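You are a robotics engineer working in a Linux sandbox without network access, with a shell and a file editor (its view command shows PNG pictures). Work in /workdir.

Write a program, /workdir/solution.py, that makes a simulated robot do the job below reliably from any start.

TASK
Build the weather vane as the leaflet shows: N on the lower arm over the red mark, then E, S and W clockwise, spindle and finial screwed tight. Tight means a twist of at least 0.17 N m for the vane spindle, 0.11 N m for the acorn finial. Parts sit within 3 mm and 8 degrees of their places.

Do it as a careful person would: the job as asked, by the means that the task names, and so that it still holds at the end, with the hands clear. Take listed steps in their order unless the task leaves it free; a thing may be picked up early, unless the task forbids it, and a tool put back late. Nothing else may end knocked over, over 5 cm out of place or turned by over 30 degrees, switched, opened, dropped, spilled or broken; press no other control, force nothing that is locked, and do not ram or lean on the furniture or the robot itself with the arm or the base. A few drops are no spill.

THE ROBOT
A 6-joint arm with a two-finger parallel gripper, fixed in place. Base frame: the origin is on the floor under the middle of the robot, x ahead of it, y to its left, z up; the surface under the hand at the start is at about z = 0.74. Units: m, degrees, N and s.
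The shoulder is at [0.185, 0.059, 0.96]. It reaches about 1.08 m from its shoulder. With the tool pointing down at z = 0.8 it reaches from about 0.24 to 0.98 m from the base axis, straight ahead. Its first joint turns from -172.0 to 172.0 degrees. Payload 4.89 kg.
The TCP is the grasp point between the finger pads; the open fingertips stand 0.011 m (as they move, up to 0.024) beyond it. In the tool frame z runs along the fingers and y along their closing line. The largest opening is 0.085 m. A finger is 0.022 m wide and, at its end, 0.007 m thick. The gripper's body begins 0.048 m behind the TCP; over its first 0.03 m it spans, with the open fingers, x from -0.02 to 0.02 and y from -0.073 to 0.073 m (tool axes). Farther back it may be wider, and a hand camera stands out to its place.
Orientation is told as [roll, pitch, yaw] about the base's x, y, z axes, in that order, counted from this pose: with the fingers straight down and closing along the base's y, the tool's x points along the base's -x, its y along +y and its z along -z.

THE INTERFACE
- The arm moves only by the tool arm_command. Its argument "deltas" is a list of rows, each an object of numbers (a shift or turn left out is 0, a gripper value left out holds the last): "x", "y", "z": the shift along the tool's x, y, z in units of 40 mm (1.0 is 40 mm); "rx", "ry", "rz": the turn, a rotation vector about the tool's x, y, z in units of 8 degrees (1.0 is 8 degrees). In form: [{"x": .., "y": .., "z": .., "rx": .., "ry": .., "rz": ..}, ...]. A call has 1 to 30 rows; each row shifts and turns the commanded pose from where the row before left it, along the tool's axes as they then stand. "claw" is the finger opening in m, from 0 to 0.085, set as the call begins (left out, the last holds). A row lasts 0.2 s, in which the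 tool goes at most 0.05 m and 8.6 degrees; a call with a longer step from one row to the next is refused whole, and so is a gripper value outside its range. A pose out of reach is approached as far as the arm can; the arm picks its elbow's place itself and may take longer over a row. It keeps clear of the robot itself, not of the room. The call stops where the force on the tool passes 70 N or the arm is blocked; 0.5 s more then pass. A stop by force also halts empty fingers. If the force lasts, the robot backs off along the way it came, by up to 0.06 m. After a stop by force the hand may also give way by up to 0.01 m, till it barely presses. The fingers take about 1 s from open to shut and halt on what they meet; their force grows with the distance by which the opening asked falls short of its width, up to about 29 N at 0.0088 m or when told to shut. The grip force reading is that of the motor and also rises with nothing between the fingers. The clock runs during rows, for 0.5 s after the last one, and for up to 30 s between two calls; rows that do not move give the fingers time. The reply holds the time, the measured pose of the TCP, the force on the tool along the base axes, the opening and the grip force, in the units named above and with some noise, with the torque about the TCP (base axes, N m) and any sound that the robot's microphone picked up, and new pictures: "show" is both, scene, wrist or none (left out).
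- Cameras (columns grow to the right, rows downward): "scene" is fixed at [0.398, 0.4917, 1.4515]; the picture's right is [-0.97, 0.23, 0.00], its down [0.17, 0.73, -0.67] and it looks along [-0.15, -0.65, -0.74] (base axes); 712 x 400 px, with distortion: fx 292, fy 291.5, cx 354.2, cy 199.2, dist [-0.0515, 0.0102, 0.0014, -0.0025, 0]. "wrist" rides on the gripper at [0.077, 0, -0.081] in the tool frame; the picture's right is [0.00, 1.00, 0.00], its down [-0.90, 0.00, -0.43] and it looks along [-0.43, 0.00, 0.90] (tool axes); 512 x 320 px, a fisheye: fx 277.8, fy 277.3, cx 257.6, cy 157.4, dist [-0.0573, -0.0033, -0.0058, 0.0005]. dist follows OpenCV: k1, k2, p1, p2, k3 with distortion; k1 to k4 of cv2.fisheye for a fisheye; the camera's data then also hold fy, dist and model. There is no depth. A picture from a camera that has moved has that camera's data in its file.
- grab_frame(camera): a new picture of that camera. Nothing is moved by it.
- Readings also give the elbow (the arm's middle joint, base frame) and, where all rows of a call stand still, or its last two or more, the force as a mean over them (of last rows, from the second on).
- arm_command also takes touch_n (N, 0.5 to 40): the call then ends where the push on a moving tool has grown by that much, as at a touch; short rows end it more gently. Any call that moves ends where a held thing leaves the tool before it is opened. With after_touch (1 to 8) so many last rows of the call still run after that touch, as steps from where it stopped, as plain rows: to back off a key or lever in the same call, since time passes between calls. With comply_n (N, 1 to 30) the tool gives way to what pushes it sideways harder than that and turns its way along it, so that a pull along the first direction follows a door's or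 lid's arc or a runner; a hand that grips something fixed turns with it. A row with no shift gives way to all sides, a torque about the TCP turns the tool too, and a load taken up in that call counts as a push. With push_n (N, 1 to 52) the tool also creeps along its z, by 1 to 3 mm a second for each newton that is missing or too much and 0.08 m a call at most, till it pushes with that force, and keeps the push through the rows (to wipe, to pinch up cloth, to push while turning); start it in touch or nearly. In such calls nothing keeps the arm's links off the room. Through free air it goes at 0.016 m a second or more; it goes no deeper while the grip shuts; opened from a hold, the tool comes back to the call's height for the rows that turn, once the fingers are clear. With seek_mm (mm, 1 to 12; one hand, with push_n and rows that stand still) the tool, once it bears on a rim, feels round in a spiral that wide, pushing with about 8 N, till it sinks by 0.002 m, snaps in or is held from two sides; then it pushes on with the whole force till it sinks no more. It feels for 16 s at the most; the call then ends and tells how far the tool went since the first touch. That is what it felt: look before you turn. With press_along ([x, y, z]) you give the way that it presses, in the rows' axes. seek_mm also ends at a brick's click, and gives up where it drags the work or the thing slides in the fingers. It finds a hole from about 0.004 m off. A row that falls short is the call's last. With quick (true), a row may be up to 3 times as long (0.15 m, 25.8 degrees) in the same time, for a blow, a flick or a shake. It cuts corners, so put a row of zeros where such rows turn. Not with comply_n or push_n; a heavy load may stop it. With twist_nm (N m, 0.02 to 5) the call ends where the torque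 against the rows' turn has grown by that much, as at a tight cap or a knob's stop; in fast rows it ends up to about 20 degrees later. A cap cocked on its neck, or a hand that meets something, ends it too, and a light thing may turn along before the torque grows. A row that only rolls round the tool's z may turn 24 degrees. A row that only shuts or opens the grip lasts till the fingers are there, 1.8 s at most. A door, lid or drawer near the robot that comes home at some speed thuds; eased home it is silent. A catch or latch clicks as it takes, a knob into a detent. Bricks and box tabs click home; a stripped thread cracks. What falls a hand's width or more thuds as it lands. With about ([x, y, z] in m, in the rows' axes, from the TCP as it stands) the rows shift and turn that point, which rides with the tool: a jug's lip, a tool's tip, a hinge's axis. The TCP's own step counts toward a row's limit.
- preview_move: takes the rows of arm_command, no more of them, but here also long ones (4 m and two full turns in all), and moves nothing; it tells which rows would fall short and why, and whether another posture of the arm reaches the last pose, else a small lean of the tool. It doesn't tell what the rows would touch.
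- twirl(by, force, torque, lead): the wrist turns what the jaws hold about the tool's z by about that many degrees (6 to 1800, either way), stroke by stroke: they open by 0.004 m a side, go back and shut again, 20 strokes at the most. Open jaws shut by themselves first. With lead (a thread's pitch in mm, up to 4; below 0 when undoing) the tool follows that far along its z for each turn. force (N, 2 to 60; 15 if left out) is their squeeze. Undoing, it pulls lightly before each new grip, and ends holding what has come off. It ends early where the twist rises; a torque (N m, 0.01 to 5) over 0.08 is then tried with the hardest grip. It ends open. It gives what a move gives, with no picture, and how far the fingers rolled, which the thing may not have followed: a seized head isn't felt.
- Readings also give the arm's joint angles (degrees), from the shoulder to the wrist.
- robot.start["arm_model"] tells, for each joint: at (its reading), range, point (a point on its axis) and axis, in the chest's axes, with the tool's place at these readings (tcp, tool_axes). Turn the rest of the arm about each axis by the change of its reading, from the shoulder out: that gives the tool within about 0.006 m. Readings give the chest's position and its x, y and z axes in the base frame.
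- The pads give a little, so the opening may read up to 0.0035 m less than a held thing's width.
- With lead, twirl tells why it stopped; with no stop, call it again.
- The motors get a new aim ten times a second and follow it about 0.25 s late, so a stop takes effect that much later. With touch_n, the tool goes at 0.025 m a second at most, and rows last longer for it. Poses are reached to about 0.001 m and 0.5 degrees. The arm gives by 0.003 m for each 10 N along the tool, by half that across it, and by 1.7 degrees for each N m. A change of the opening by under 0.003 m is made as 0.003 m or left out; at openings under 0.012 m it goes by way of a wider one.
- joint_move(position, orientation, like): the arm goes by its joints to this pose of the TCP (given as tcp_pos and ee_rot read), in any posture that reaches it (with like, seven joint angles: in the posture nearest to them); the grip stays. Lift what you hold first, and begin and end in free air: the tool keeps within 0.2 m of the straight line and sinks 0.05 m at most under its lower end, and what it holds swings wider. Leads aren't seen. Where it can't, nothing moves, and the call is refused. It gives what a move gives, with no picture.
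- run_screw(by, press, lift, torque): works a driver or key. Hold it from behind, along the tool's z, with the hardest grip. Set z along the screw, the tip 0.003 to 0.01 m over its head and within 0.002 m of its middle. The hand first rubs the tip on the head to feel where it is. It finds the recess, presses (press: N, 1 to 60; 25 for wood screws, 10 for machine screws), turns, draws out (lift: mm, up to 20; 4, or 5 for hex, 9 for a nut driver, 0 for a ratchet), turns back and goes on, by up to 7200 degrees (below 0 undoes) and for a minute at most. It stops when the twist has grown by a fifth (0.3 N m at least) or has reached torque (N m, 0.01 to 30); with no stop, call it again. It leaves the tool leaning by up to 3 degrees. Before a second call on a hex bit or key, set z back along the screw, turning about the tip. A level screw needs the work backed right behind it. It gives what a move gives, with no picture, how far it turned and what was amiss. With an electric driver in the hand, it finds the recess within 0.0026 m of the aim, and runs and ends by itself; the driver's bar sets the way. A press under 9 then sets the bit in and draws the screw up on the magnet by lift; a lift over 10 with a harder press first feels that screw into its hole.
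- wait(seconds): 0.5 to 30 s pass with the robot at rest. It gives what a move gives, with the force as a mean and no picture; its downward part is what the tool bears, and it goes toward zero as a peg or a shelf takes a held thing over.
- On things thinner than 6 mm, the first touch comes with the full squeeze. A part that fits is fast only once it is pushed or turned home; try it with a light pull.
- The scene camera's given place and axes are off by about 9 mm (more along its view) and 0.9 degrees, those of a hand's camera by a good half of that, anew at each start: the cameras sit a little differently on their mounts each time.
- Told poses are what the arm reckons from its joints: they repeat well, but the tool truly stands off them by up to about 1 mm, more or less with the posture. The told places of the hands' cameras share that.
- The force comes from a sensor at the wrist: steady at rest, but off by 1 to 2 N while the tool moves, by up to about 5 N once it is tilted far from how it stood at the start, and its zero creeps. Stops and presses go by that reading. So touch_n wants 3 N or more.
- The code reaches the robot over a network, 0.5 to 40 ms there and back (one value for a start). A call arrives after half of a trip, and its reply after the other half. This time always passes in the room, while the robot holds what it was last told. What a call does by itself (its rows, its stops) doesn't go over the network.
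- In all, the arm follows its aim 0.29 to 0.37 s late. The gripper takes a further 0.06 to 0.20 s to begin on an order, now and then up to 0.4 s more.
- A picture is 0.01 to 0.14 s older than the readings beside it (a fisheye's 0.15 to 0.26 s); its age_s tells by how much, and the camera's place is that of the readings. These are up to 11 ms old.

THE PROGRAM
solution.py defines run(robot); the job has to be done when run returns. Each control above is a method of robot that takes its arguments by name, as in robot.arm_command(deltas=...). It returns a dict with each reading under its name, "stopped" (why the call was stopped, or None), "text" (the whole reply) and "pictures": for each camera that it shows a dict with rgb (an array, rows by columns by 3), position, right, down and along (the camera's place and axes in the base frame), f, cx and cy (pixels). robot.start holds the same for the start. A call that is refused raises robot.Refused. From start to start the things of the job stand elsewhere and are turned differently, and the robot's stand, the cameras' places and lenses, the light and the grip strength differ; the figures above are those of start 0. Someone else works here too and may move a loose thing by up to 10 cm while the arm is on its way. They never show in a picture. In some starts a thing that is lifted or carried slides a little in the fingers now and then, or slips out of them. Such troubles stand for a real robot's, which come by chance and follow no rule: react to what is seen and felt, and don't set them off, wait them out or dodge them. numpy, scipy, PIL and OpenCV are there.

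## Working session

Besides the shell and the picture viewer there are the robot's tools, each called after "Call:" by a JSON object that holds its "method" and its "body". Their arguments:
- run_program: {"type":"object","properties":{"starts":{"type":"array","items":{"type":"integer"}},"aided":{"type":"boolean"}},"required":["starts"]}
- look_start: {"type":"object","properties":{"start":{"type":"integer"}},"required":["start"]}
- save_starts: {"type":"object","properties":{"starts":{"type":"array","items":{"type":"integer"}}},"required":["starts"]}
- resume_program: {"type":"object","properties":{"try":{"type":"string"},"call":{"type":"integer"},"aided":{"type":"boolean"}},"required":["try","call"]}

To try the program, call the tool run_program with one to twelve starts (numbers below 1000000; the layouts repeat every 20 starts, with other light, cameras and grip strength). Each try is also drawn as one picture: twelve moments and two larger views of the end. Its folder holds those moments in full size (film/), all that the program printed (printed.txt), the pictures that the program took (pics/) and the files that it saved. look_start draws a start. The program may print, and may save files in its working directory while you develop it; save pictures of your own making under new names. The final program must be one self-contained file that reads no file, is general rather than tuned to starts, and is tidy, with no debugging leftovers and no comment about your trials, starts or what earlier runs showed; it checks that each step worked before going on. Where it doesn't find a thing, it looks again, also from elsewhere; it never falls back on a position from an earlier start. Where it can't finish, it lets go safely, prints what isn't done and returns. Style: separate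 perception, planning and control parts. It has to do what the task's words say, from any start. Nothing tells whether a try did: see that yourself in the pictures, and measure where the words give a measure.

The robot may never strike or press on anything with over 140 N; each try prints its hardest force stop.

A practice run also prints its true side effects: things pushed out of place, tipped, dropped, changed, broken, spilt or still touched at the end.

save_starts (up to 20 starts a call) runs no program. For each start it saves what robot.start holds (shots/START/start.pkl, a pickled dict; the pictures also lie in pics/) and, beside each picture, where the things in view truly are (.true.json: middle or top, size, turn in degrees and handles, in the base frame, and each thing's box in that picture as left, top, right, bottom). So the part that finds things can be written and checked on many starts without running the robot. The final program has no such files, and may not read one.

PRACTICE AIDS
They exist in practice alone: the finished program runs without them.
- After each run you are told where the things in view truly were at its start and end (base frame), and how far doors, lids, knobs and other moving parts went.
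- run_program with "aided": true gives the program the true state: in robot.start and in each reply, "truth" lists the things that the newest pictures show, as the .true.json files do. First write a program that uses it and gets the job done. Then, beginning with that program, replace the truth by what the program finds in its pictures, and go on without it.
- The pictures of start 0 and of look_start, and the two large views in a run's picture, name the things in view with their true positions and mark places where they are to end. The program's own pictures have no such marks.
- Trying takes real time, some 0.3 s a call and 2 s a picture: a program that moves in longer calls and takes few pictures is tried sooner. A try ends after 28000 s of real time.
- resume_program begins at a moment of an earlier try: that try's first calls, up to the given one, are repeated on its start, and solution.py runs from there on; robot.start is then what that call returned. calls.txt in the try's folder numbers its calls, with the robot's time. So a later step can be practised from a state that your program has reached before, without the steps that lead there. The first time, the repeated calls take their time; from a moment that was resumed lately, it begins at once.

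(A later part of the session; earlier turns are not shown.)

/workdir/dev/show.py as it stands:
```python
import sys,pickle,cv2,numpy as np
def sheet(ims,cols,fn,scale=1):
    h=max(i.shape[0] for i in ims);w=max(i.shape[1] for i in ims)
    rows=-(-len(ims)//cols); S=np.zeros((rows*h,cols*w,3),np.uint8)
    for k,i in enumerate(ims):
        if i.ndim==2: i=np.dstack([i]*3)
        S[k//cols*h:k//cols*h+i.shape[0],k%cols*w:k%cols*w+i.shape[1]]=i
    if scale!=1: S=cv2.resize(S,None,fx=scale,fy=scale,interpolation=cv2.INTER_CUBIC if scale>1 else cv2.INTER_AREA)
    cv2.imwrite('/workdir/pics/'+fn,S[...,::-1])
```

```bash
cd /workdir; ls; wc -l src/*; cat dev/lg.sh; dev/lg.sh 041_start135 300 420 | cut -c1-220 | head -120
```

```text
build.sh
dev
pics
runs
sheet.py
shots
solution.py
src
start0
   111 src/a_base.py
   270 src/b_kit.py
    29 src/c_camera.py
   243 src/d_see.py
   337 src/e_find.py
   141 src/f_bench.py
   425 src/g_plan.py
   146 src/h_hand.py
   179 src/i_scout.py
   443 src/j_job.py
  2324 total
#!/bin/bash
# lg.sh run from to : compact log
awk -v a=${2:-0} -v b=${3:-99999} '$1>=a && $1<=b' /workdir/runs/$1/log.txt | grep -v -E "^ *[0-9]+ +[0-9]+ +(update|examine|move_to_vane .*=> M|\. arm_command \{'touch_n)" | sed -E 's/ +/ /g; s/\([0-9.]+s\)//; s/; the commanded pose.*//; s/arm_command //; s/stopped in row [0-9]+: //' | cut -c1-${4:-190}
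 300 862 twist [0.553, -0.276, 0.74] => 0.3261 P[548.8, -268.1, 889.5]y119.0l145[1.0, -3.1, 0.2] 
 301 863 twist [0.553, -0.276, 0.74] => 0.3818 P[549.0, -267.4, 889.7]y114.7l145[-0.5, -1.8, -0.3] 
 303 867 straighten compass arm
 307 874 track_foot [pic305 pic307] => True [foot@[554, -276, 62]y90l0<err[1.2, -0.7, -0.7] y90 l0>] 
 307 874 seen_on_vane compass arm [pic305 pic307] => compass arm@[554, -276, 101]y89l0<err[1.8, 0.5, -1.3] y89 l0> 
 307 874 turn_of compass arm => 1.141 
 307 874 pinch compass arm compass arm
 309 882 feel P[553.9, -170.7, 866.0]y90.2l180 4 => True P[553.7, -171.1, 866.0]y90.3l180[0.0, 0.3, 0.0] 
 316 896 track_foot [pic314 pic316] => True [foot@[554, -276, 62]y90l0<err[1.2, -0.7, -0.7] y90 l0>] 
 316 896 seen_on_vane compass arm [pic314 pic316] => compass arm@[554, -276, 101]y89l0<err[1.8, 0.5, -1.2] y89 l0> 
 316 896 turn_of compass arm => 0.6805 
 320 906 track_foot [pic318 pic320] => True [foot@[553, -276, 62]y90l0<err[0.1, -1.2, -0.7] y90 l0>] 
 320 906 seen_on_vane compass arm [pic318 pic320] => compass arm@[553, -276, 109]y178l0<err[0.3, -1.0, -1.3] y178 l0> 
 320 906 turn_of compass arm => 1.501 
 320 906 pinch compass arm compass arm
 322 913 feel P[448.1, -276.1, 874.0]y179.9l180 4 => True P[447.5, -276.1, 873.1]y179.8l180[0.3, 0.1, 0.1] 
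 333 929 track_foot [pic331 pic333] => True [foot@[554, -276, 62]y90l0<err[1.2, -0.5, -0.7] y90 l0>] 
 333 929 seen_on_vane compass arm [pic331 pic333] => compass arm@[554, -275, 101]y91l0<err[2.0, 0.6, -1.4] y91 l0> 
 333 929 turn_of compass arm => 0.8626 
 333 929 pinch compass arm compass arm
 335 938 feel P[554.2, -170.5, 866.0]y90.0l180 4 => True P[554.9, -170.5, 866.1]y89.9l180[0.2, -0.1, -0.3] 
 343 952 track_foot [pic341 pic343] => True [foot@[554, -276, 62]y90l0<err[1.2, -0.6, -0.7] y90 l0>] 
 343 952 seen_on_vane compass arm [pic341 pic343] => compass arm@[554, -275, 101]y90l0<err[1.8, 0.5, -1.3] y90 l0> 
 343 952 turn_of compass arm => 0.03229 
 347 962 track_foot [pic345 pic347] => True [foot@[553, -276, 62]y90l0<err[0.1, -1.1, -0.7] y90 l0>] 
 347 962 seen_on_vane compass arm [pic345 pic347] => compass arm@[553, -276, 109]y179l0<err[0.3, -0.8, -1.2] y179 l0> 
 347 962 turn_of compass arm => 0.5887 
 347 962 complete letter N
 351 969 found letter N@[678, 11, 40]y-141l0<err[0.7, 1.0, 0.5] y-141 l0>
 351 969 pick letter N@[678, 11, 40]y-141l0<err[0.7, 1.0, 0.5] y-141 l0> G(P[674.6, 8.5, 809.1]y-140.9l180 w6/24 c0.2)
 353 974 last_look letter N@[678, 11, 40]y-141l0<err[0.7, 1.0, 0.5] y-141 l0> pic353 => P[-0.3, -6.7, -0.0]y0.5l0 
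 355 979 feel P[674.2, 7.8, 809.1]y-140.4l180 5 => True P[674.5, 7.7, 809.4]y-140.2l180[-0.3, 0.4, 0.1] 
 356 980 . {'claw': 0.0} [0.6745, 0.0077, 0.8093] w 0.0059 F [-0.4, -0.1, -0.2] 
 357 983 insert letter N M(G(P[674.6, 8.5, 809.1]y-140.9l180 w6/24 c0.2) -> P[553.3, -171.1, 836.8]y89.9l0 s0)
 358 989 INJECT DROP letter N [0.5645, -0.1548, 0.9333]
 359 990 . {'claw': 0.0199} [0.5645, -0.1549, 0.9333] w 0.0199 F [0.0, 0.2, -0.6] heard: thud
 360 991 . {'claw': 0.0} [0.5645, -0.1549, 0.9333] w 0.0 F [0.4, 0.2, -0.4] 
 360 991 PRINT The letter N: the letter N left the fingers.
 360 991 recover letter N
 366 1002 track_foot [pic364 pic366] => True [foot@[555, -276, 62]y90l0<err[1.7, -0.6, -0.7] y90 l0>] 
 366 1002 seen_on_vane letter N [pic364 pic366] => None 
 370 1008 track_foot [pic368 pic370] => True [foot@[554, -275, 62]y90l0<err[0.8, -0.3, -0.7] y90 l0>] 
 370 1008 seen_on_vane letter N [pic368 pic370] => None 
 370 1008 on_vane letter N => None 
 370 1008 look_around [0.564, -0.155, 0.933]
 376 1022 found letter N@[545, -190, 19]y-161l57<err[-0.7, 2.1, 8.1] y-169 l74>
 376 1022 complete letter N
 380 1034 found letter N@[546, -192, 13]y-169l74<err[0.1, 0.4, 1.8] y-169 l74>
 384 1046 found letter N@[546, -192, 12]y-169l75<err[0.2, 0.4, 1.3] y-169 l74>
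 384 1046 move_to_vane letter N@[546, -192, 12]y-169l75<err[0.2, 0.4, 1.3] y-169 l74> letter N => None 
 384 1046 set_aside letter N@[546, -192, 12]y-169l75<err[0.2, 0.4, 1.3] y-169 l74>
 384 1046 drag letter N@[546, -192, 12]y-169l75<err[0.2, 0.4, 1.3] y-169 l74> M(G(P[541.2, -167.6, 767.2]y101.2l148 w34/52 c6.9) -> P[452.8, -138.6, 743.3]y-168.8l75 s3)
 386 1058 last_look letter N@[546, -192, 12]y-169l75<err[0.2, 0.4, 1.3] y-169 l74> pic386 => P[1.1, 6.3, -0.0]y-0.4l0 
 388 1062 feel P[541.0, -165.5, 767.2]y100.7l148 5 => True P[541.2, -165.5, 767.2]y101.0l148[0.0, -1.5, -0.3] 
 389 1064 . {'claw': 0.0} [0.5412, -0.1655, 0.7673] w 0.0339 F [-0.1, -1.4, 0.1] 
 391 1070 feel P[455.6, -144.0, 769.4]y103.8l148 3.5 => True P[455.8, -143.9, 769.0]y103.6l148[-0.5, -0.9, -1.3] 
 397 1081 found letter N@[460, -171, 3]y-168l90<err[0.7, 0.5, 0.0] y-168 l90>
 397 1081 move_to_vane letter N@[460, -171, 3]y-168l90<err[0.7, 0.5, 0.0] y-168 l90> letter N => None 
 397 1081 set_aside letter N@[460, -171, 3]y-168l90<err[0.7, 0.5, 0.0] y-168 l90>
 397 1081 pick letter N@[460, -171, 3]y-168l90<err[0.7, 0.5, 0.0] y-168 l90> G(P[456.8, -157.3, 764.2]y102.0l180 w34/52 c3.1)
 399 1090 last_look letter N@[460, -171, 3]y-168l90<err[0.7, 0.5, 0.0] y-168 l90> pic399 => P[0.0, -0.1, -0.0]y0.0l0 
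 401 1094 feel P[457.0, -157.1, 764.2]y102.1l180 5 => True P[456.7, -156.7, 764.0]y102.1l180[0.0, 0.3, 0.4] 
 402 1096 . {'claw': 0.0} [0.4566, -0.1567, 0.764] w 0.0343 F [-0.1, 0.5, 0.6] 
 403 1098 put_down M(G(P[456.8, -157.3, 764.2]y102.0l180 w34/52 c3.1) -> P[308.9, -315.2, 743.0]y-168.0l90 s0)
 405 1106 feel P[312.7, -332.8, 760.2]y102.0l180 3.5 => False P[313.0, -334.0, 764.0]y102.2l180[0.2, 0.1, 1.2] 
 411 1117 found letter N@[316, -348, 3]y-168l90<err[0.2, 0.4, -0.0] y-168 l90>
 411 1117 pick letter N@[316, -348, 3]y-168l90<err[0.2, 0.4, -0.0] y-168 l90> G(P[315.2, -342.7, 765.2]y101.8l135 w34/52 c9.9)
 413 1123 last_look letter N@[316, -348, 3]y-168l90<err[0.2, 0.4, -0.0] y-168 l90> pic413 => None 
 413 1123 PRINT The letter N: the letter N is no longer where it was.
 413 1123 recover letter N
 415 1126 look_around [0.32, -0.361, 0.818]
```

```bash
cd /workdir; cat src/e_find*
```

```text
class Map:
    """A patch of the table, or of a level over it, seen from above: the pictures' mean tones on level planes."""

    def __init__(self, pictures, masks, corners, cell, level=0.0):
        self.pictures, self.masks, self.cell, self.level = pictures, masks, cell, level
        self.low = np.min(corners, axis=0)[:2]
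        self.shape = tuple(np.int32(np.ptp(corners, axis=0)[:2] / cell / 4 + 1) * 4)
        self.layers = {}

    def places(self, cells):
        return self.low + np.asarray(cells) * self.cell

    def layer(self, tone, height):
        """The tone's mean at a height over the map's level; one half where nothing was seen."""
        if (tone, height) not in self.layers:
            coarse = self.places(np.moveaxis(np.indices(np.array(self.shape) // 4), 0, 2) * 4 + 1.5)
            points = np.dstack([coarse, np.full(coarse.shape[:2], TABLE_Z + self.level + height)])
            total, weights = np.full(self.shape, 0.005, np.float32), np.full(self.shape, 0.01, np.float32)
            for picture, mask in zip(self.pictures, self.masks):
                nearness = (0.4 / np.linalg.norm(points - picture.camera.pose.p, axis=2)) ** 4
                pixels = cv2.resize(np.float32(picture.camera.project(points)), self.shape[::-1])
                weight = cv2.remap(mask, pixels, None, cv2.INTER_LINEAR) * cv2.resize(nearness, self.shape[::-1])
                total += weight * cv2.remap(picture.tone(tone), pixels, None, cv2.INTER_LINEAR)
                weights += weight
            self.layers[tone, height] = total / weights
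        return self.layers[tone, height]

    def from_front(self, places, yaw):
        """Whether a board at these places would turn its face to the robot and to the cameras."""
        eye = np.mean([picture.camera.pose.p[:2] for picture in self.pictures], axis=0)
        return np.minimum(unit(places) @ heading(yaw + 90)[:2], unit(places - eye) @ heading(yaw + 90)[:2]) > 0.3

    def matches(self, kind, rest, polygon, count):
        """The resting poses within a polygon whose probes meet the tones best."""
        anchor, offsets, heights, weights = probes(kind, rest, self.cell)
        levels, level_of = np.unique(heights, return_inverse=True)
        border = int(np.linalg.norm(offsets, axis=1).max()) + 2
        layers = np.stack([self.layer(kind.tone, height) for height in levels])
        stride = 2 if kind.radius > 0.03 else 1
        seeds = np.argwhere(cv2.dilate(np.uint8(layers.max(0) > 0.55), disc(3))[::stride, ::stride]) * stride
        seeds = seeds[inside(polygon, self.places(seeds), 0.0)]
        if not len(seeds):
            return []
        layers = np.pad(layers, ((0, 0), (border, border), (border, border)), constant_values=0.5)
        step = np.clip(np.degrees(2 * self.cell / kind.radius), 2.5, 15)
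        yaws = [0.0] if kind.round and rest % 180 == 0 else np.arange(0, 360, step)
        starts, scores = np.ravel_multi_index((0 * seeds[:, 0], *(seeds + border).T), layers.shape), []
        for yaw in yaws:
            cells = np.int32(np.round(offsets @ turn(UP * yaw)[:2, :2].T))
            steps = (level_of * layers.shape[1] + cells[:, 0]) * layers.shape[2] + cells[:, 1]
            scores.append(layers.ravel()[starts[:, None] + steps] @ weights)
            if kind is LEAFLET:
                scores[-1] *= self.from_front(self.places(seeds), yaw)
        best, score, found = np.argmax(scores, axis=0), np.max(scores, axis=0), []
        while len(found) < count and score.max() > 0.12:
            i = np.argmax(score)
            place = self.places(seeds[i]) - turn(UP * yaws[best[i]])[:2, :2] @ anchor
            found.append((score[i], kind.resting(rest, place, yaws[best[i]]).raised(self.level)))
            score[np.linalg.norm(seeds - seeds[i], axis=1) * self.cell < 0.025] = 0
        return found


@lru_cache(maxsize=None)
def probes(kind, rest, cell):
    """Test points in and around a resting part: their anchor, offsets from it in cells, heights and weights."""
    pose, half = kind.resting(rest).raised(-TABLE_Z), int(kind.radius / cell) + 6
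    clouds, sections = [pose(skin(piece, kind.spacing)) for piece in kind.pieces], []
    for height in np.array([4, 12, 22, 35, 50, 70, 95, 150, 210]) * MM:
        section = np.zeros((2 * half, 2 * half), np.uint8)
        for cloud in clouds:
            slab = cloud[abs(cloud[:, 2] - height) < max(kind.spacing, 3.5 * MM), 1::-1]
            if len(slab):
                cv2.fillPoly(section, [cv2.convexHull(np.int32((slab / cell + half) * 16))], 1, shift=4)
        around = cv2.dilate(section, disc(4)) - cv2.dilate(section, disc(2))
        sections.append([np.insert(np.argwhere(mask) - float(half), 2, height, axis=1) for mask in (section, around)])
    solid, around = (np.vstack(part) for part in zip(*sections))
    solid, around = (part[np.linspace(0, len(part) - 1, 90, dtype=int)] for part in (solid, around))
    anchor = solid[np.argmin(np.hypot(solid[:, 0], solid[:, 1])), :2]
    both = np.vstack([solid, around])
    return anchor * cell, both[:, :2] - anchor, both[:, 2], np.repeat(np.float32([1, -1]) / 90, 90)


def inside(polygon, points, margin):
    """Which points lie at least a margin inside a convex polygon."""
    sides = ConvexHull(polygon).equations
    return (np.asarray(points)[..., :2] @ sides[:, :2].T + sides[:, 2]).max(axis=-1) < -margin


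def find_table(pictures, start):
    """The outline of the wooden top that lies nearest to the hand's start."""
    top = Map(pictures, [p.free for p in pictures], [start[:2] - 1.1, start[:2] + 1.1], 4 * MM)
    wood = cv2.morphologyEx(np.uint8(top.layer("wood", 0.0) > 0.65), cv2.MORPH_CLOSE, disc(4))
    wood = cv2.morphologyEx(wood, cv2.MORPH_OPEN, disc(6))
    _, labels, stats, _ = cv2.connectedComponentsWithStats(wood)
    cells = np.argwhere((labels > 0) & (stats[labels, cv2.CC_STAT_AREA] * top.cell ** 2 > 0.08))
    if not len(cells):
        return None
    nearest = cells[np.argmin(np.linalg.norm(top.places(cells) - start[:2], axis=1))]
    return top.places(cv2.convexHull(np.int32(np.argwhere(labels == labels[tuple(nearest)])))[:, 0])


@dataclass
class Verdict:
    """The share of a thing that is in view, how much more of its tone lies within its outline than around it, the
    share of its outline that lies on edges, and how much of the pictures it accounts for."""
    in_view: float
    contrast: float
    support: float
    merit: float

    def bears_out(self, kind):
        return self.contrast > 0.28 and self.merit > 0 and (self.support > 0.45 or not kind.grips)


class Sighting:
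    """What a set of pictures shows, as its things are accounted for one by one."""

    def __init__(self, pictures, table, known):
        self.pictures, self.table, self.known = pictures, table, []
        self.tops = [np.zeros(p.shape, np.uint8) for p in pictures]
        self.claims = [{"iron": 1 - paint(p.shape, [(None, p.camera.project(rim(table)))])} for p in pictures]
        for thing in known:
            self.account_for(thing)

    def account_for(self, thing):
        self.known.append(thing)
        for picture, top, claims in zip(self.pictures, self.tops, self.claims):
            if not picture.faces(thing):
                continue
            for loop in contours(picture.camera, thing.kind.pieces, thing.pose, 12):
                covered = cv2.dilate(paint(picture.shape, [loop]), disc(8 if thing.kind is LEAFLET else 2))
                np.maximum(top, covered * np.uint8(np.clip((loop[0][:, 2].max() - TABLE_Z) / MM, 0, 255)), out=top)
                claims[thing.kind.tone] = claims.get(thing.kind.tone, 0) | covered

    def mask(self, index, tone, height):
        """The pixels of a picture in which something new of that tone and at that height would show."""
        lower = self.tops[index] < int(np.clip((height - TABLE_Z) / MM, 1, 255))
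        return self.pictures[index].free * lower * (self.claims[index].get(tone, 0) == 0)

    def best_views(self, thing, count=6):
        """The indices of the pictures that show most of a thing."""
        points, ranked = thing.cloud[::len(thing.kind.cloud) // 40 + 1], []
        for i, p in enumerate(self.pictures):
            share = sample(p.free, p.camera.project(points)).mean() if p.faces(thing) else 0.0
            if share > 0.3:
                ranked.append((share / np.linalg.norm(thing.middle - p.camera.pose.p), i))
        return [i for _, i in sorted(ranked, reverse=True)[:count]]

    def judge(self, thing):
        """Weighs a thing against the pictures."""
        kind, sums, size = thing.kind, np.zeros(8), 0.0
        matt = Thing(replace(kind, pieces=kind.pieces[:len(kind.pieces) - kind.polished]), thing.pose)
        for i in self.best_views(thing):
            picture = self.pictures[i]
            mask, own = self.mask(i, kind.tone, thing.middle[2]), picture.tone(kind.tone)
            loops = contours(picture.camera, kind.pieces, thing.pose, 6)
            whole, solid = paint(picture.shape, loops), paint(picture.shape, loops[:len(matt.kind.pieces)]) > 0
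            around = cv2.dilate(whole, disc(5)) > cv2.dilate(whole, disc(2))
            bare = np.maximum(picture.tone("wood"), self.claims[i].get("pale", 0))[solid] * (kind.tone != "pale")
            votes = mask[whole > 0] @ own[whole > 0] - mask[solid] @ ((1 - own[solid]) * (0.3 + 0.7 * bare))
            size += votes * (np.linalg.norm(thing.middle - picture.camera.pose.p) / picture.camera.focal[0]) ** 2
            _, _, offset, strength, length = edge_offsets(picture, matt, 3, mask)
            sums += (mask[solid] @ own[solid], max(mask[solid].sum(), 0.4 * picture.free[solid].sum()),
                     mask[around] @ own[around], mask[around].sum(),
                     length @ (np.minimum(2 * strength, 1) * ramp(-abs(offset), -1.6, -0.8)), length.sum(),
                     mask[solid].sum(), solid.sum())
        within, around, support, in_view = sums[0::2] / np.maximum(sums[1::2], 1.0)
        return Verdict(in_view, within - around, support, size * (0.1 + support))

    def settled(self, thing):
        """The thing in its nearest rest: on the table, in the rack, or on the plate or fixture under its middle."""
        kind, height = thing.kind, 0.0
        for base in self.known if kind.radius < 0.06 else ():
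            slab = base.pose(base.kind.pieces[0])
            if base.kind in (FOOT, *FIXTURES) and inside(slab[:, :2], thing.middle, 0.0):
                height = slab[:, 2].max() - TABLE_Z
        if kind in LETTERS and thing.rest == 0 and (height > 0.02 or all(t.kind is not RACK for t in self.known)):
            height = RACK_SLOTS[0].p[2]
        return Thing(kind, kind.resting(thing.rest, thing.middle, thing.pose.yaw).raised(height))

    def fitted(self, thing, slack, reaches):
        views = self.best_views(thing)
        masks = [self.mask(i, thing.kind.tone, thing.middle[2]) for i in views]
        return fit(thing, [self.pictures[i] for i in views], slack, reaches, masks)[0]

    def has_prop(self, thing):
        return any(np.linalg.norm(other.cloud - thing.middle, axis=1).min() < thing.kind.radius
                   for other in self.known if other.kind is not LEAFLET)

    def refine(self, thing, reaches=(5, 3, 2)):
        """Fits a loose thing to the edges. It is taken to be at rest, unless they show it propped up on something."""
        kind = thing.kind
        if kind.grips:
            propped = kind.radius > 0.1 or self.has_prop(thing)
            thing = self.fitted(thing, (0.01, 0.01, 0.008, 6.0 * propped, 6.0 * propped, 10.0), reaches)
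            level, reaches = self.settled(thing), reaches[-1:]
            steep = thing.pose.gap(level.pose)[1] > 15
            possible = thing.bottom > TABLE_Z - 4 * MM if steep else thing.middle[2] > level.middle[2]
            if possible and (steep or propped) and np.median(abs(thing.cloud - level.cloud)[:, 2]) > 3 * MM:
                return thing
        return self.fitted(self.settled(thing), (0.01, 0.01, 0, 0, 0, 10.0), reaches)

    def freely_fitted(self, thing):
        return self.refine(self.fitted(thing, (0.01,) * 3 + (20.0,) * 3, (5, 4, 3, 3, 2, 2)))

    def aimed(self, ball):
        """A ball as it lies by its bore."""
        views = self.best_views(ball)
        masks = [self.mask(i, ball.kind.tone, ball.middle[2]) for i in views]
        tilt, yaw = aim_of_bore(ball, [self.pictures[i] for i in views], masks)
        pose = ball.kind.resting(tilt, ball.middle, yaw).raised(ball.bottom - TABLE_Z)
        return self.fitted(Thing(ball.kind, pose), (0.003, 0.003, 0, 0, 0, 0), (3, 2))

    def perched(self, kind):
        """Guesses at a bright part that has come to rest on one of the vane's arms."""
        poses = []
        for arm in self.known if kind.tone != "iron" else ():
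            if arm.kind is ARM and arm.bottom > TABLE_Z + 0.05:
                slab = arm.pose(ARM.pieces[0])
                masks = [self.mask(i, kind.tone, arm.middle[2] + 0.02) for i in range(len(self.pictures))]
                top = Map(self.pictures, masks, patch(arm.middle, 0.15), 2 * MM, slab[:, 2].max() - TABLE_Z)
                poses += [pose for rest in kind.rests for _, pose in top.matches(kind, rest, slab[:, :2], 2)]
        guesses = [self.refine(Thing(kind, pose)) for pose in both_ways(kind, poses)]
        return [guess for guess in guesses if self.judge(guess).support > 0.7]

    def tumbled(self, kind, corners):
        """Guesses at a part that lies anyhow, where the pictures agree on tone that nothing else accounts for."""
        votes = [cv2.GaussianBlur(self.mask(i, kind.tone, TABLE_Z + 0.25) * (p.tone(kind.tone) - 0.5), (0, 0), 1)
                 for i, p in enumerate(self.pictures)]
        (x0, y0), (x1, y1) = np.min(corners, axis=0), np.max(corners, axis=0)
        grid = np.mgrid[x0:x1:0.006, y0:y1:0.006, TABLE_Z + 0.003:TABLE_Z + 0.2:0.006].reshape(3, -1).T
        grid = grid[inside(self.table, grid, 0.0)]
        grid = grid[sum(sample(vote, p.camera.project(grid)) for vote, p in zip(votes, self.pictures)) > 0.75]
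        if len(grid) < 4:
            return []
        middle = grid[np.argmax(cKDTree(grid).query_ball_point(grid, 0.7 * kind.radius, return_length=True))]
        views = [(self.pictures[i].camera, votes[i]) for i in self.best_views(Thing(RING, Pose(middle)))]
        guesses = [self.freely_fitted(Thing(kind, pose)) for pose in distinct(climb(kind, middle, views)[:120])[:12]]
        return [guess for guess in guesses if self.judge(guess).support > 0.7]

    def rolled(self, letter):
        """Guesses at a letter that has rolled over in its own plane, as onto its edge, facing either way."""
        pose, middle = letter.pose, letter.middle
        poses = [pose.turned(pose.R[:, 2] * flip, middle).turned(pose.R[:, 1] * roll, middle)
                 for flip in (0, 180) for roll in range(0, 360, 30)]
        return [self.freely_fitted(Thing(letter.kind, pose)) for pose in poses]

    def search(self, kinds, corners, hints=()):
        """Finds things of these kinds within a patch of the table, those first that account for most."""
        wanted, found, cell = list(kinds), [], 6 * MM if LEAFLET in kinds else 2 * MM
        while wanted:
            guesses, maps = [], {}
            for kind in dict.fromkeys(wanted):
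                if kind.tone not in maps:
                    masks = [self.mask(i, kind.tone, TABLE_Z + 0.03) for i in range(len(self.pictures))]
                    maps[kind.tone] = Map(self.pictures, masks, corners, cell)
                matches = [m for rest in kind.rests for m in maps[kind.tone].matches(kind, rest, self.table, 7)]
                best = max((score for score, _ in matches), default=0.0)
                poses = [self.settled(Thing(kind, pose)).pose for score, pose in matches if score > 0.55 * best]
                poses += [hint.pose for hint in hints if hint.kind is kind or {kind, hint.kind} <= set(LETTERS)]
                guesses += [self.refine(Thing(kind, pose)) for pose in distinct(both_ways(kind, poses))]
            taken = self.choose(guesses, wanted)
            if not taken:
                break
            found += taken
        for kind in [kind for kind in dict.fromkeys(wanted) if kind.grips]:
            found += self.choose(self.perched(kind) + self.tumbled(kind, corners), wanted)
        return found

    def choose(self, guesses, wanted):
        """Takes the best guesses in turn, and strikes their kinds off the wanted list."""
        ranked, taken = [(np.inf, guess) for guess in guesses], []
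        while ranked:
            _, guess = ranked.pop()
            if guess.kind not in wanted:
                continue
            verdict = self.judge(guess)
            if not verdict.bears_out(guess.kind):
                continue
            if ranked and verdict.merit < ranked[-1][0]:
                ranked = sorted(ranked + [(verdict.merit, guess)], key=lambda entry: entry[0])
                continue
            guess = self.refine(self.challenged(guess, verdict), (3, 2))
            taken.append(self.aimed(guess) if guess.kind.bore else guess)
            wanted.remove(guess.kind)
            self.account_for(taken[-1])
        return taken

    def challenged(self, guess, verdict):
        """The guess, unless the part clearly lies otherwise in about the same place."""
        rivals = self.rolled(guess) if guess.kind in LETTERS else []
        if guess.kind.grips and verdict.support < 0.7 and self.has_prop(guess):
            rivals += self.tumbled(guess.kind, patch(guess.middle, guess.kind.radius))
        merits = [1.1 * verdict.merit] + [self.judge(rival).merit for rival in rivals]
        return [guess, *rivals][np.argmax(merits)]


def climb(kind, middle, views, count=400):
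    """Scatters poses about a point and lets each climb until it covers the most votes; gives them, best first."""
    rng = np.random.default_rng(0)
    points = rng.choice(kind.cloud, 80) - kind.middle
    places, turns = np.tile(middle, (count, 1)), Rotation.random(count, rng).as_matrix()
    scores = np.full(count, -np.inf)
    for spread in np.geomspace(0.3, 0.03, 70):
        new_places = places + rng.normal(0, 0.5 * spread * kind.radius, places.shape)
        new_turns = Rotation.from_rotvec(rng.normal(0, spread, places.shape)).as_matrix() @ turns
        cloud, new_scores = points @ new_turns.transpose(0, 2, 1) + new_places[:, None], 0.0
        for camera, votes in views:
            pixels = camera.project(cloud)
            offsets = pixels - pixels.mean(1, keepdims=True)
            area = np.sqrt(np.linalg.det(offsets.transpose(0, 2, 1) @ offsets))
            new_scores += area * (sample(votes, pixels) + 0.25 - (cloud[..., 2] < TABLE_Z - MM)).mean(1)
        better = new_scores > scores
        places[better], turns[better], scores[better] = new_places[better], new_turns[better], new_scores[better]
    return [Pose(places[i] - turns[i] @ kind.middle, turns[i]) for i in np.argsort(-scores)]


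def both_ways(kind, poses):
    """The poses, and for a standing letter also those that face the other way."""
    return poses + [pose.turned(UP * 180, pose(kind.middle)) for pose in poses if kind in LETTERS and pose.lean < 45]


def distinct(poses):
    return [pose for i, pose in enumerate(poses)
            if not any(distance < 3 * MM and angle < 8 for distance, angle in map(pose.gap, poses[:i]))]


def patch(point, half):
    return [point[:2] - half, point[:2] + half]


def rim(polygon):
    """Points along the table's outline."""
    loop = np.vstack([np.linspace(a, b, 8) for a, b in zip(polygon, np.roll(polygon, -1, axis=0))])
    return np.insert(loop, 2, TABLE_Z, axis=1)
```

```bash
cd /workdir; cat src/f_bench*; cat dev/dv.py
```

```text
class Bench:
    """What is known of the table: its outline, the things on it, and how far the vane is built."""

    def __init__(self):
        self.table, self.foot, self.facing = None, None, None
        self.fixed, self.loose, self.built = [], [], []

    def vane(self, steps=None):
        steps = self.built if steps is None else steps
        return [Thing(FOOT, self.foot)] + [step.thing(self.foot) for step in steps] if self.foot else []

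    def things(self):
        return self.fixed + self.loose + self.vane()

    def missing(self):
        """The kinds of the parts that are neither built in nor seen to lie somewhere."""
        wanted = Counter(step.kind for step in STEPS if step not in self.built) + Counter(FIXTURES)
        return list((wanted - Counter(thing.kind for thing in self.loose + self.fixed)).elements())

    def nearest(self, kind, point):
        """The loose part of a kind that lies nearest to a point, or None."""
        return min((thing for thing in self.loose if thing.kind is kind),
                   key=lambda thing: np.linalg.norm(thing.middle - point), default=None)

    def sighting(self, pictures, things):
        return Sighting(pictures, self.table, things + self.vane() + [Thing(MARK, self.foot)])

    def find_leaflet(self, pictures):
        """Finds the leaflet or fits it afresh. Its lower edge shows best, so it is slid along that to its sides."""
        sighting, known = Sighting(pictures, self.table, []), [t for t in self.fixed if t.kind is LEAFLET]
        for board in known or Sighting(pictures, self.table, []).search([LEAFLET], self.table):
            views = [pictures[i] for i in sighting.best_views(board, 8)]
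            starts = [Thing(LEAFLET, board.pose * Pose(X * shift)) for shift in np.arange(-0.12, 0.13, 0.015)]
            fits = [fit(start, views, (0.01, 0.01, 0, 0, 0, 3.0), (8, 4, 2)) for start in starts]
            self.fixed = [max(fits, key=lambda pair: pair[1])[0]] + [t for t in self.fixed if t not in known]

    def find_foot(self, pictures):
        """Searches the whole table for the foot. Unless its mark shows otherwise, it has turned as little as can be."""
        leaflet = [thing for thing in self.fixed if thing.kind is LEAFLET]
        found = Sighting(pictures, self.table, leaflet).search([FOOT], self.table)
        if found:
            yaw = self.foot.yaw if self.foot else 0.0
            self.foot = min(quarters(found[0].pose), key=lambda pose: abs(wrap(pose.yaw - yaw)))
            self.face_mark(pictures)
        return bool(found)

    def face_mark(self, pictures):
        """Takes the square foot to be turned so that its red mark lies where it is seen; gives the mark's contrast."""
        plain = Sighting(pictures, self.table, [])
        contrast, foot = max(((plain.judge(Thing(MARK, pose)).contrast, pose) for pose in quarters(self.foot)),
                             key=lambda pair: pair[0])
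        if contrast > 0.25:
            self.foot = foot
        return contrast

    def track_foot(self, pictures):
        """Fits the foot afresh; tells whether the pictures show it about where it was."""
        others = self.loose + self.vane()[1:]
        masks = [picture.free * (1 - picture.covered_by(others, 3)) for picture in pictures]
        foot, support = fit(Thing(FOOT, self.foot), pictures, (0.006, 0.006, 0, 0, 0, 4.0), (9, 5, 3, 2), masks)
        if support > 0.5:
            self.foot = foot.pose
        return support > 0.5

    def update(self, pictures, corners, doubted=()):
        """Finds anew the doubted things, those that the pictures deny and those that are missing."""
        sighting = self.sighting(pictures, [thing for thing in self.fixed if thing.kind is LEAFLET])
        for things in (self.fixed, self.loose):
            hints = [Thing(NORTH, rack.pose * slot) for rack in self.fixed if rack.kind is RACK for slot in RACK_SLOTS]
            for thing in sorted(things, key=lambda t: -t.kind.radius):
                verdict = sighting.judge(thing)
                if thing in doubted or (verdict.in_view > 0.6 and verdict.contrast < 0.1):
                    things.remove(thing)
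                    hints.append(thing)
                elif thing.kind is not LEAFLET:
                    sighting.account_for(thing)
            kinds = [kind for kind in self.missing() if (kind in FIXTURES) == (things is self.fixed)]
            things += map(self.faced, sighting.search(kinds, corners, hints))
        for kind in (SKIRT, WASHER, SPINDLE):
            if kind in self.missing():
                self.loose += self.search_plate(kind, pictures)

    def search_plate(self, kind, pictures):
        """An iron part on the foot's iron plate shows only in close, slanted views, by being darker than the plate."""
        foot = self.foot
        pictures = [p for p in pictures if foot.gap(p.camera.pose)[0] < 0.33
                    and angle_between(p.camera.pose.p - foot.p, UP) > 30
                    and angle_between(foot.p - p.camera.pose.p, p.camera.pose.R[:, 2]) < 25]
        if len(pictures) < 2:
            return []
        others = [Thing(POST, foot), Thing(MARK, foot)] + self.vane()[1:] + self.loose
        tops = [paint(p.shape, contours(p.camera, [PLATE[PLATE[:, 2] > 0]], foot)) for p in pictures]
        masks = [p.free * cv2.erode(top, disc(2)) * (1 - p.covered_by(others, 2)) for p, top in zip(pictures, tops)]
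        shifts = np.array(list(product(range(-66, 67, 2), range(-66, 67, 2), [0]))) * MM @ foot.R.T
        guesses = []
        for rest in kind.rests:
            for yaw in range(0, 360, 12 if rest % 180 else 360):
                pose = kind.resting(rest, foot.p, yaw).raised(PLATE[:, 2].max())
                scores = darker_within(Thing(kind, pose), shifts, pictures, masks)
                guesses.append((scores.max() - 0.03 * bool(rest), pose.shifted(shifts[np.argmax(scores)])))
        score, pose = max(guesses, key=lambda guess: guess[0])
        return [Thing(kind, pose)] if score > 0.27 else []

    def last_look(self, thing, picture):
        """The small shift that a picture shows a part to have against its known pose, or None if it has moved."""
        sighting = self.sighting([picture], [other for other in self.fixed + self.loose if other is not thing])
        seen, _ = fit(thing, [picture], (0.003, 0.003, 0, 0, 0, 0.0 if thing.kind.round and not thing.rest else 2.0),
                      (7, 4, 2), [sighting.mask(0, thing.kind.tone, thing.middle[2])])
        verdict = sighting.judge(seen)
        if verdict.in_view < 0.25:
            return Pose()
        if np.linalg.norm(seen.middle - thing.middle) < 4 * MM and verdict.contrast > 0.2 and verdict.support > 0.3:
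            return seen.pose * thing.pose.inverse()
        return None

    def faced(self, thing):
        """The W looks alike from both sides; it is taken to face the way the other letters do."""
        if thing.kind in LETTERS and thing.pose.lean < 20 and thing.bottom > TABLE_Z + 4 * MM:
            if thing.kind is not WEST:
                self.facing = thing.pose.yaw
            elif self.facing is not None and abs(wrap(thing.pose.yaw - self.facing)) > 90:
                return Thing(WEST, thing.pose.turned(UP * 180))
        return thing

    def seen_on_vane(self, step, pictures):
        """The part as the pictures show it, the right way round at or above its seat, or None."""
        sighting, expected = Sighting(pictures, self.table, []), step.thing(self.foot)
        above = [t for t in self.vane([s for s in self.built if s != step]) if t.middle[2] > expected.middle[2]]
        masks = [picture.free * (1 - picture.covered_by(above, 2)) for picture in pictures]
        if step.kind is SKIRT:
            shifts = np.array(list(product((-MM, 0, MM), repeat=3)))
            if darker_within(expected, shifts, pictures, [picture.free for picture in pictures]).max() > 0.28:
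                return expected
        poses = [expected.pose.raised(h * MM) for h in np.arange(0, step.entry - step.seat + 6, 6)]
        fits = [fit(Thing(step.kind, pose), pictures, (0.0015, 0.0015, 0.004, 0, 0, 6.0), (5, 3, 2), masks)[0]
                for pose in (poses if step.kind is WEST else both_ways(step.kind, poses))]
        verdict, seen = max(((sighting.judge(thing), thing) for thing in fits), key=lambda pair: pair[0].merit)
        right_way = step.kind.round or (verdict.support > 0.45 and seen.pose.gap(expected.pose)[1] < 90)
        return seen if verdict.contrast > 0.3 and right_way else None
import sys,pickle,glob,time,os
sys.path.insert(0,'/workdir/dev')
from show import sheet
for f in sorted(glob.glob('/workdir/src/[a-z]_*.py')): exec(compile(open(f).read(),f,'exec'))
np.set_printoptions(precision=2,suppress=True,linewidth=170)
def pose_of(o): return Pose(o['tcp_pos'],Rotation.from_euler('xyz',o['ee_rot'],degrees=True).as_matrix()@FINGERS_DOWN)
def pics_of(L,err=np.zeros(6),margin=18,wood=None):
    P=[Picture(l['pic'],pose_of(l['o']),l['o']['width']) for l in L]
    for p in P: p.mount(err,margin)
    if wood is None: wood=wood_colour(P[5:10] if len(P)>10 else P)
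    for p in P: p.develop(wood)
    return P
def overlay(p,things,k=2,gam=0.7,mask=True):
    im=cv2.resize(np.uint8(255*(p.rgb/255)**gam),None,fx=k,fy=k,interpolation=cv2.INTER_CUBIC)
    if mask:
        c,_=cv2.findContours(cv2.resize(np.uint8(p.free),None,fx=k,fy=k,interpolation=cv2.INTER_NEAREST),cv2.RETR_LIST,cv2.CHAIN_APPROX_NONE); cv2.drawContours(im,c,-1,(255,0,255),1)
    for t in things:
        if not p.faces(t): continue
        for _,uv in contours(p.camera,t.kind.pieces,t.pose):
            cv2.polylines(im,[np.int32(((uv+0.5)*k-0.5)*16)],False,(0,255,255),1,cv2.LINE_AA,4)
    return im

def grid(im,m,step=0.01):
    im=np.ascontiguousarray(np.uint8(np.clip(im,0,255)))
    k=int(round(step/m.cell))
    im[::k,::k]=(0,255,255); im[1::k*5,::k*5]=(255,0,0);im[::k*5,1::k*5]=(255,0,0)
    return im
NAMES={'vane foot':FOOT,'iron skirt':SKIRT,'large copper ball':LARGE_BALL,'wide brass collar':COLLAR,'compass arm':ARM,'iron washer':WASHER,'small copper ball':SMALL_BALL,'small brass ring':RING,'vane arrow':ARROW,'east letter':EAST,'north letter':NORTH,'west letter':WEST,'south letter':SOUTH,'vane spindle':SPINDLE,'acorn finial':FINIAL}
PARTS=[SKIRT,LARGE_BALL,COLLAR,ARM,ARM,WASHER,SPINDLE,*LETTERS,SMALL_BALL,RING,ARROW,RING,FINIAL]
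def compare(found,truth):
    out=[]
    for t in found:
        c=[u for u in truth if NAMES.get(u['name']) is t.kind]
        if not c: out.append(f"{t.kind.name[-6:]}:?f{getattr(t,'fill',0):.2f}"); continue
        u=min(c,key=lambda u:np.linalg.norm(u['centre']-t.middle)); e=(t.middle-u['centre'])*1000
        y=wrap(t.pose.yaw-u['yaw']); y=0 if t.kind.round and t.pose.lean<20 else (wrap(2*y)/2 if t.kind in(ARM,WEST) else y)
        bad=np.abs(e).max()>3 or abs(y)>4 or abs(t.pose.lean-u['tilt'])>4
        out.append((f"**{t.kind.name}:{e.round(0)} y{y:.0f} l{t.pose.lean:.0f}/{u['tilt']}" if bad else f"{t.kind.name[-6:]}:{np.abs(e).max():.1f}")+f" f{getattr(t,'fill',0):.2f}")
    return ' | '.join(out)
KINDS={k.name:k for k in PARTS+[FOOT,LEAFLET,*FIXTURES]}
def unplain(t): return None if t is None else Thing(KINDS[t[0]],Pose(t[1],t[2]))
class Run:
    def __init__(s,name):
        s.dir=glob.glob(f'/workdir/runs/{name}*')[0] if not os.path.isdir(f'/workdir/runs/{name}') else f'/workdir/runs/{name}'
        s.d=pickle.load(open(s.dir+'/log.pkl','rb')); s.cache={}
        s.files=dict(zip(sorted(s.d['pics']),sorted(glob.glob(s.dir+'/pics/*_wrist.png'),key=lambda f:int(os.path.basename(f).split('_')[0]))[-len(s.d['pics']):]))
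    def pic(s,n):
        if n not in s.cache:
            m=s.d['pics'][n]; data=dict(s.d['calls'][n-1]['r']['pictures']['wrist']); data['rgb']=cv2.imread(s.files[n])[...,::-1]
            p=Picture(data,Pose(*m['tool']),m['opening'],unplain(m['load'])); p.mount(s.d['mount'],10); p.develop(s.d['wood']); p.n=n; s.cache[n]=p
        return s.cache[n]
    def bench(s,st):
        b=Bench(); b.table=st['table']; b.foot=None if st['foot'] is None else Pose(*st['foot']); b.fixed=[unplain(t) for t in st['fixed']]; b.loose=[unplain(t) for t in st['loose']]; b.built=[STEPS[i] for i in st['built']]; b.facing=st['facing']; return b
    def events(s,name): return [e for e in s.d['events'] if e['name']==name]
    def truth(s,n=None):
        T={}
        for c in s.d['calls'][:n]:
            for t in c['r'].get('truth') or []: T[(t['name'],tuple(np.round(t['centre'],2)))]=t
        return list(T.values())
    def update(s,e):
        b=s.bench(e['state']); P=[s.pic(n) for n in e['args'][0]]
        D=[t for t in b.loose+b.fixed if len(e['args'])>2 and any(t.kind.name==u[0] and np.allclose(t.pose.p,u[1]) for u in e['args'][2])]
        b.update(P,e['args'][1],D); return b,P
def crop(a,uv,r=40,k=3):
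    a=np.pad(a,((r,r),(r,r))+((0,0),)*(a.ndim-2)); u,v=np.int32(np.clip(uv,0,(511,319))); return np.uint8(np.clip(cv2.resize(a[v:v+2*r,u:u+2*r],None,fx=k,fy=k,interpolation=cv2.INTER_CUBIC),0,255))
def zoom(p,c,things=(),r=40,k=4,tones=True):
    uv=p.camera.project(np.array(c)); im=overlay(p,things,k=k); u,v=np.int32(np.clip(uv,0,(511,319)))
    im=np.pad(im,((r*k,r*k),(r*k,r*k),(0,0)))[v*k:(v+2*r)*k,u*k:(u+2*r)*k]
    return [im]+[crop(np.dstack([p.tone('brass')+p.tone('copper')*.5,p.tone('pale'),p.tone('iron')])*255,uv,r,k)]*tones

def truths(r,n):
    T=[]
    for c in r.d['calls'][max(0,n-70):n][::-1]:
        for t in c['r'].get('truth') or []:
            if not any(u['name']==t['name'] and (np.linalg.norm(np.subtract(u['centre'],t['centre']))<.02 or t['name'] not in('compass arm','small brass ring')) for u in T): T.append(t)
    return T
```

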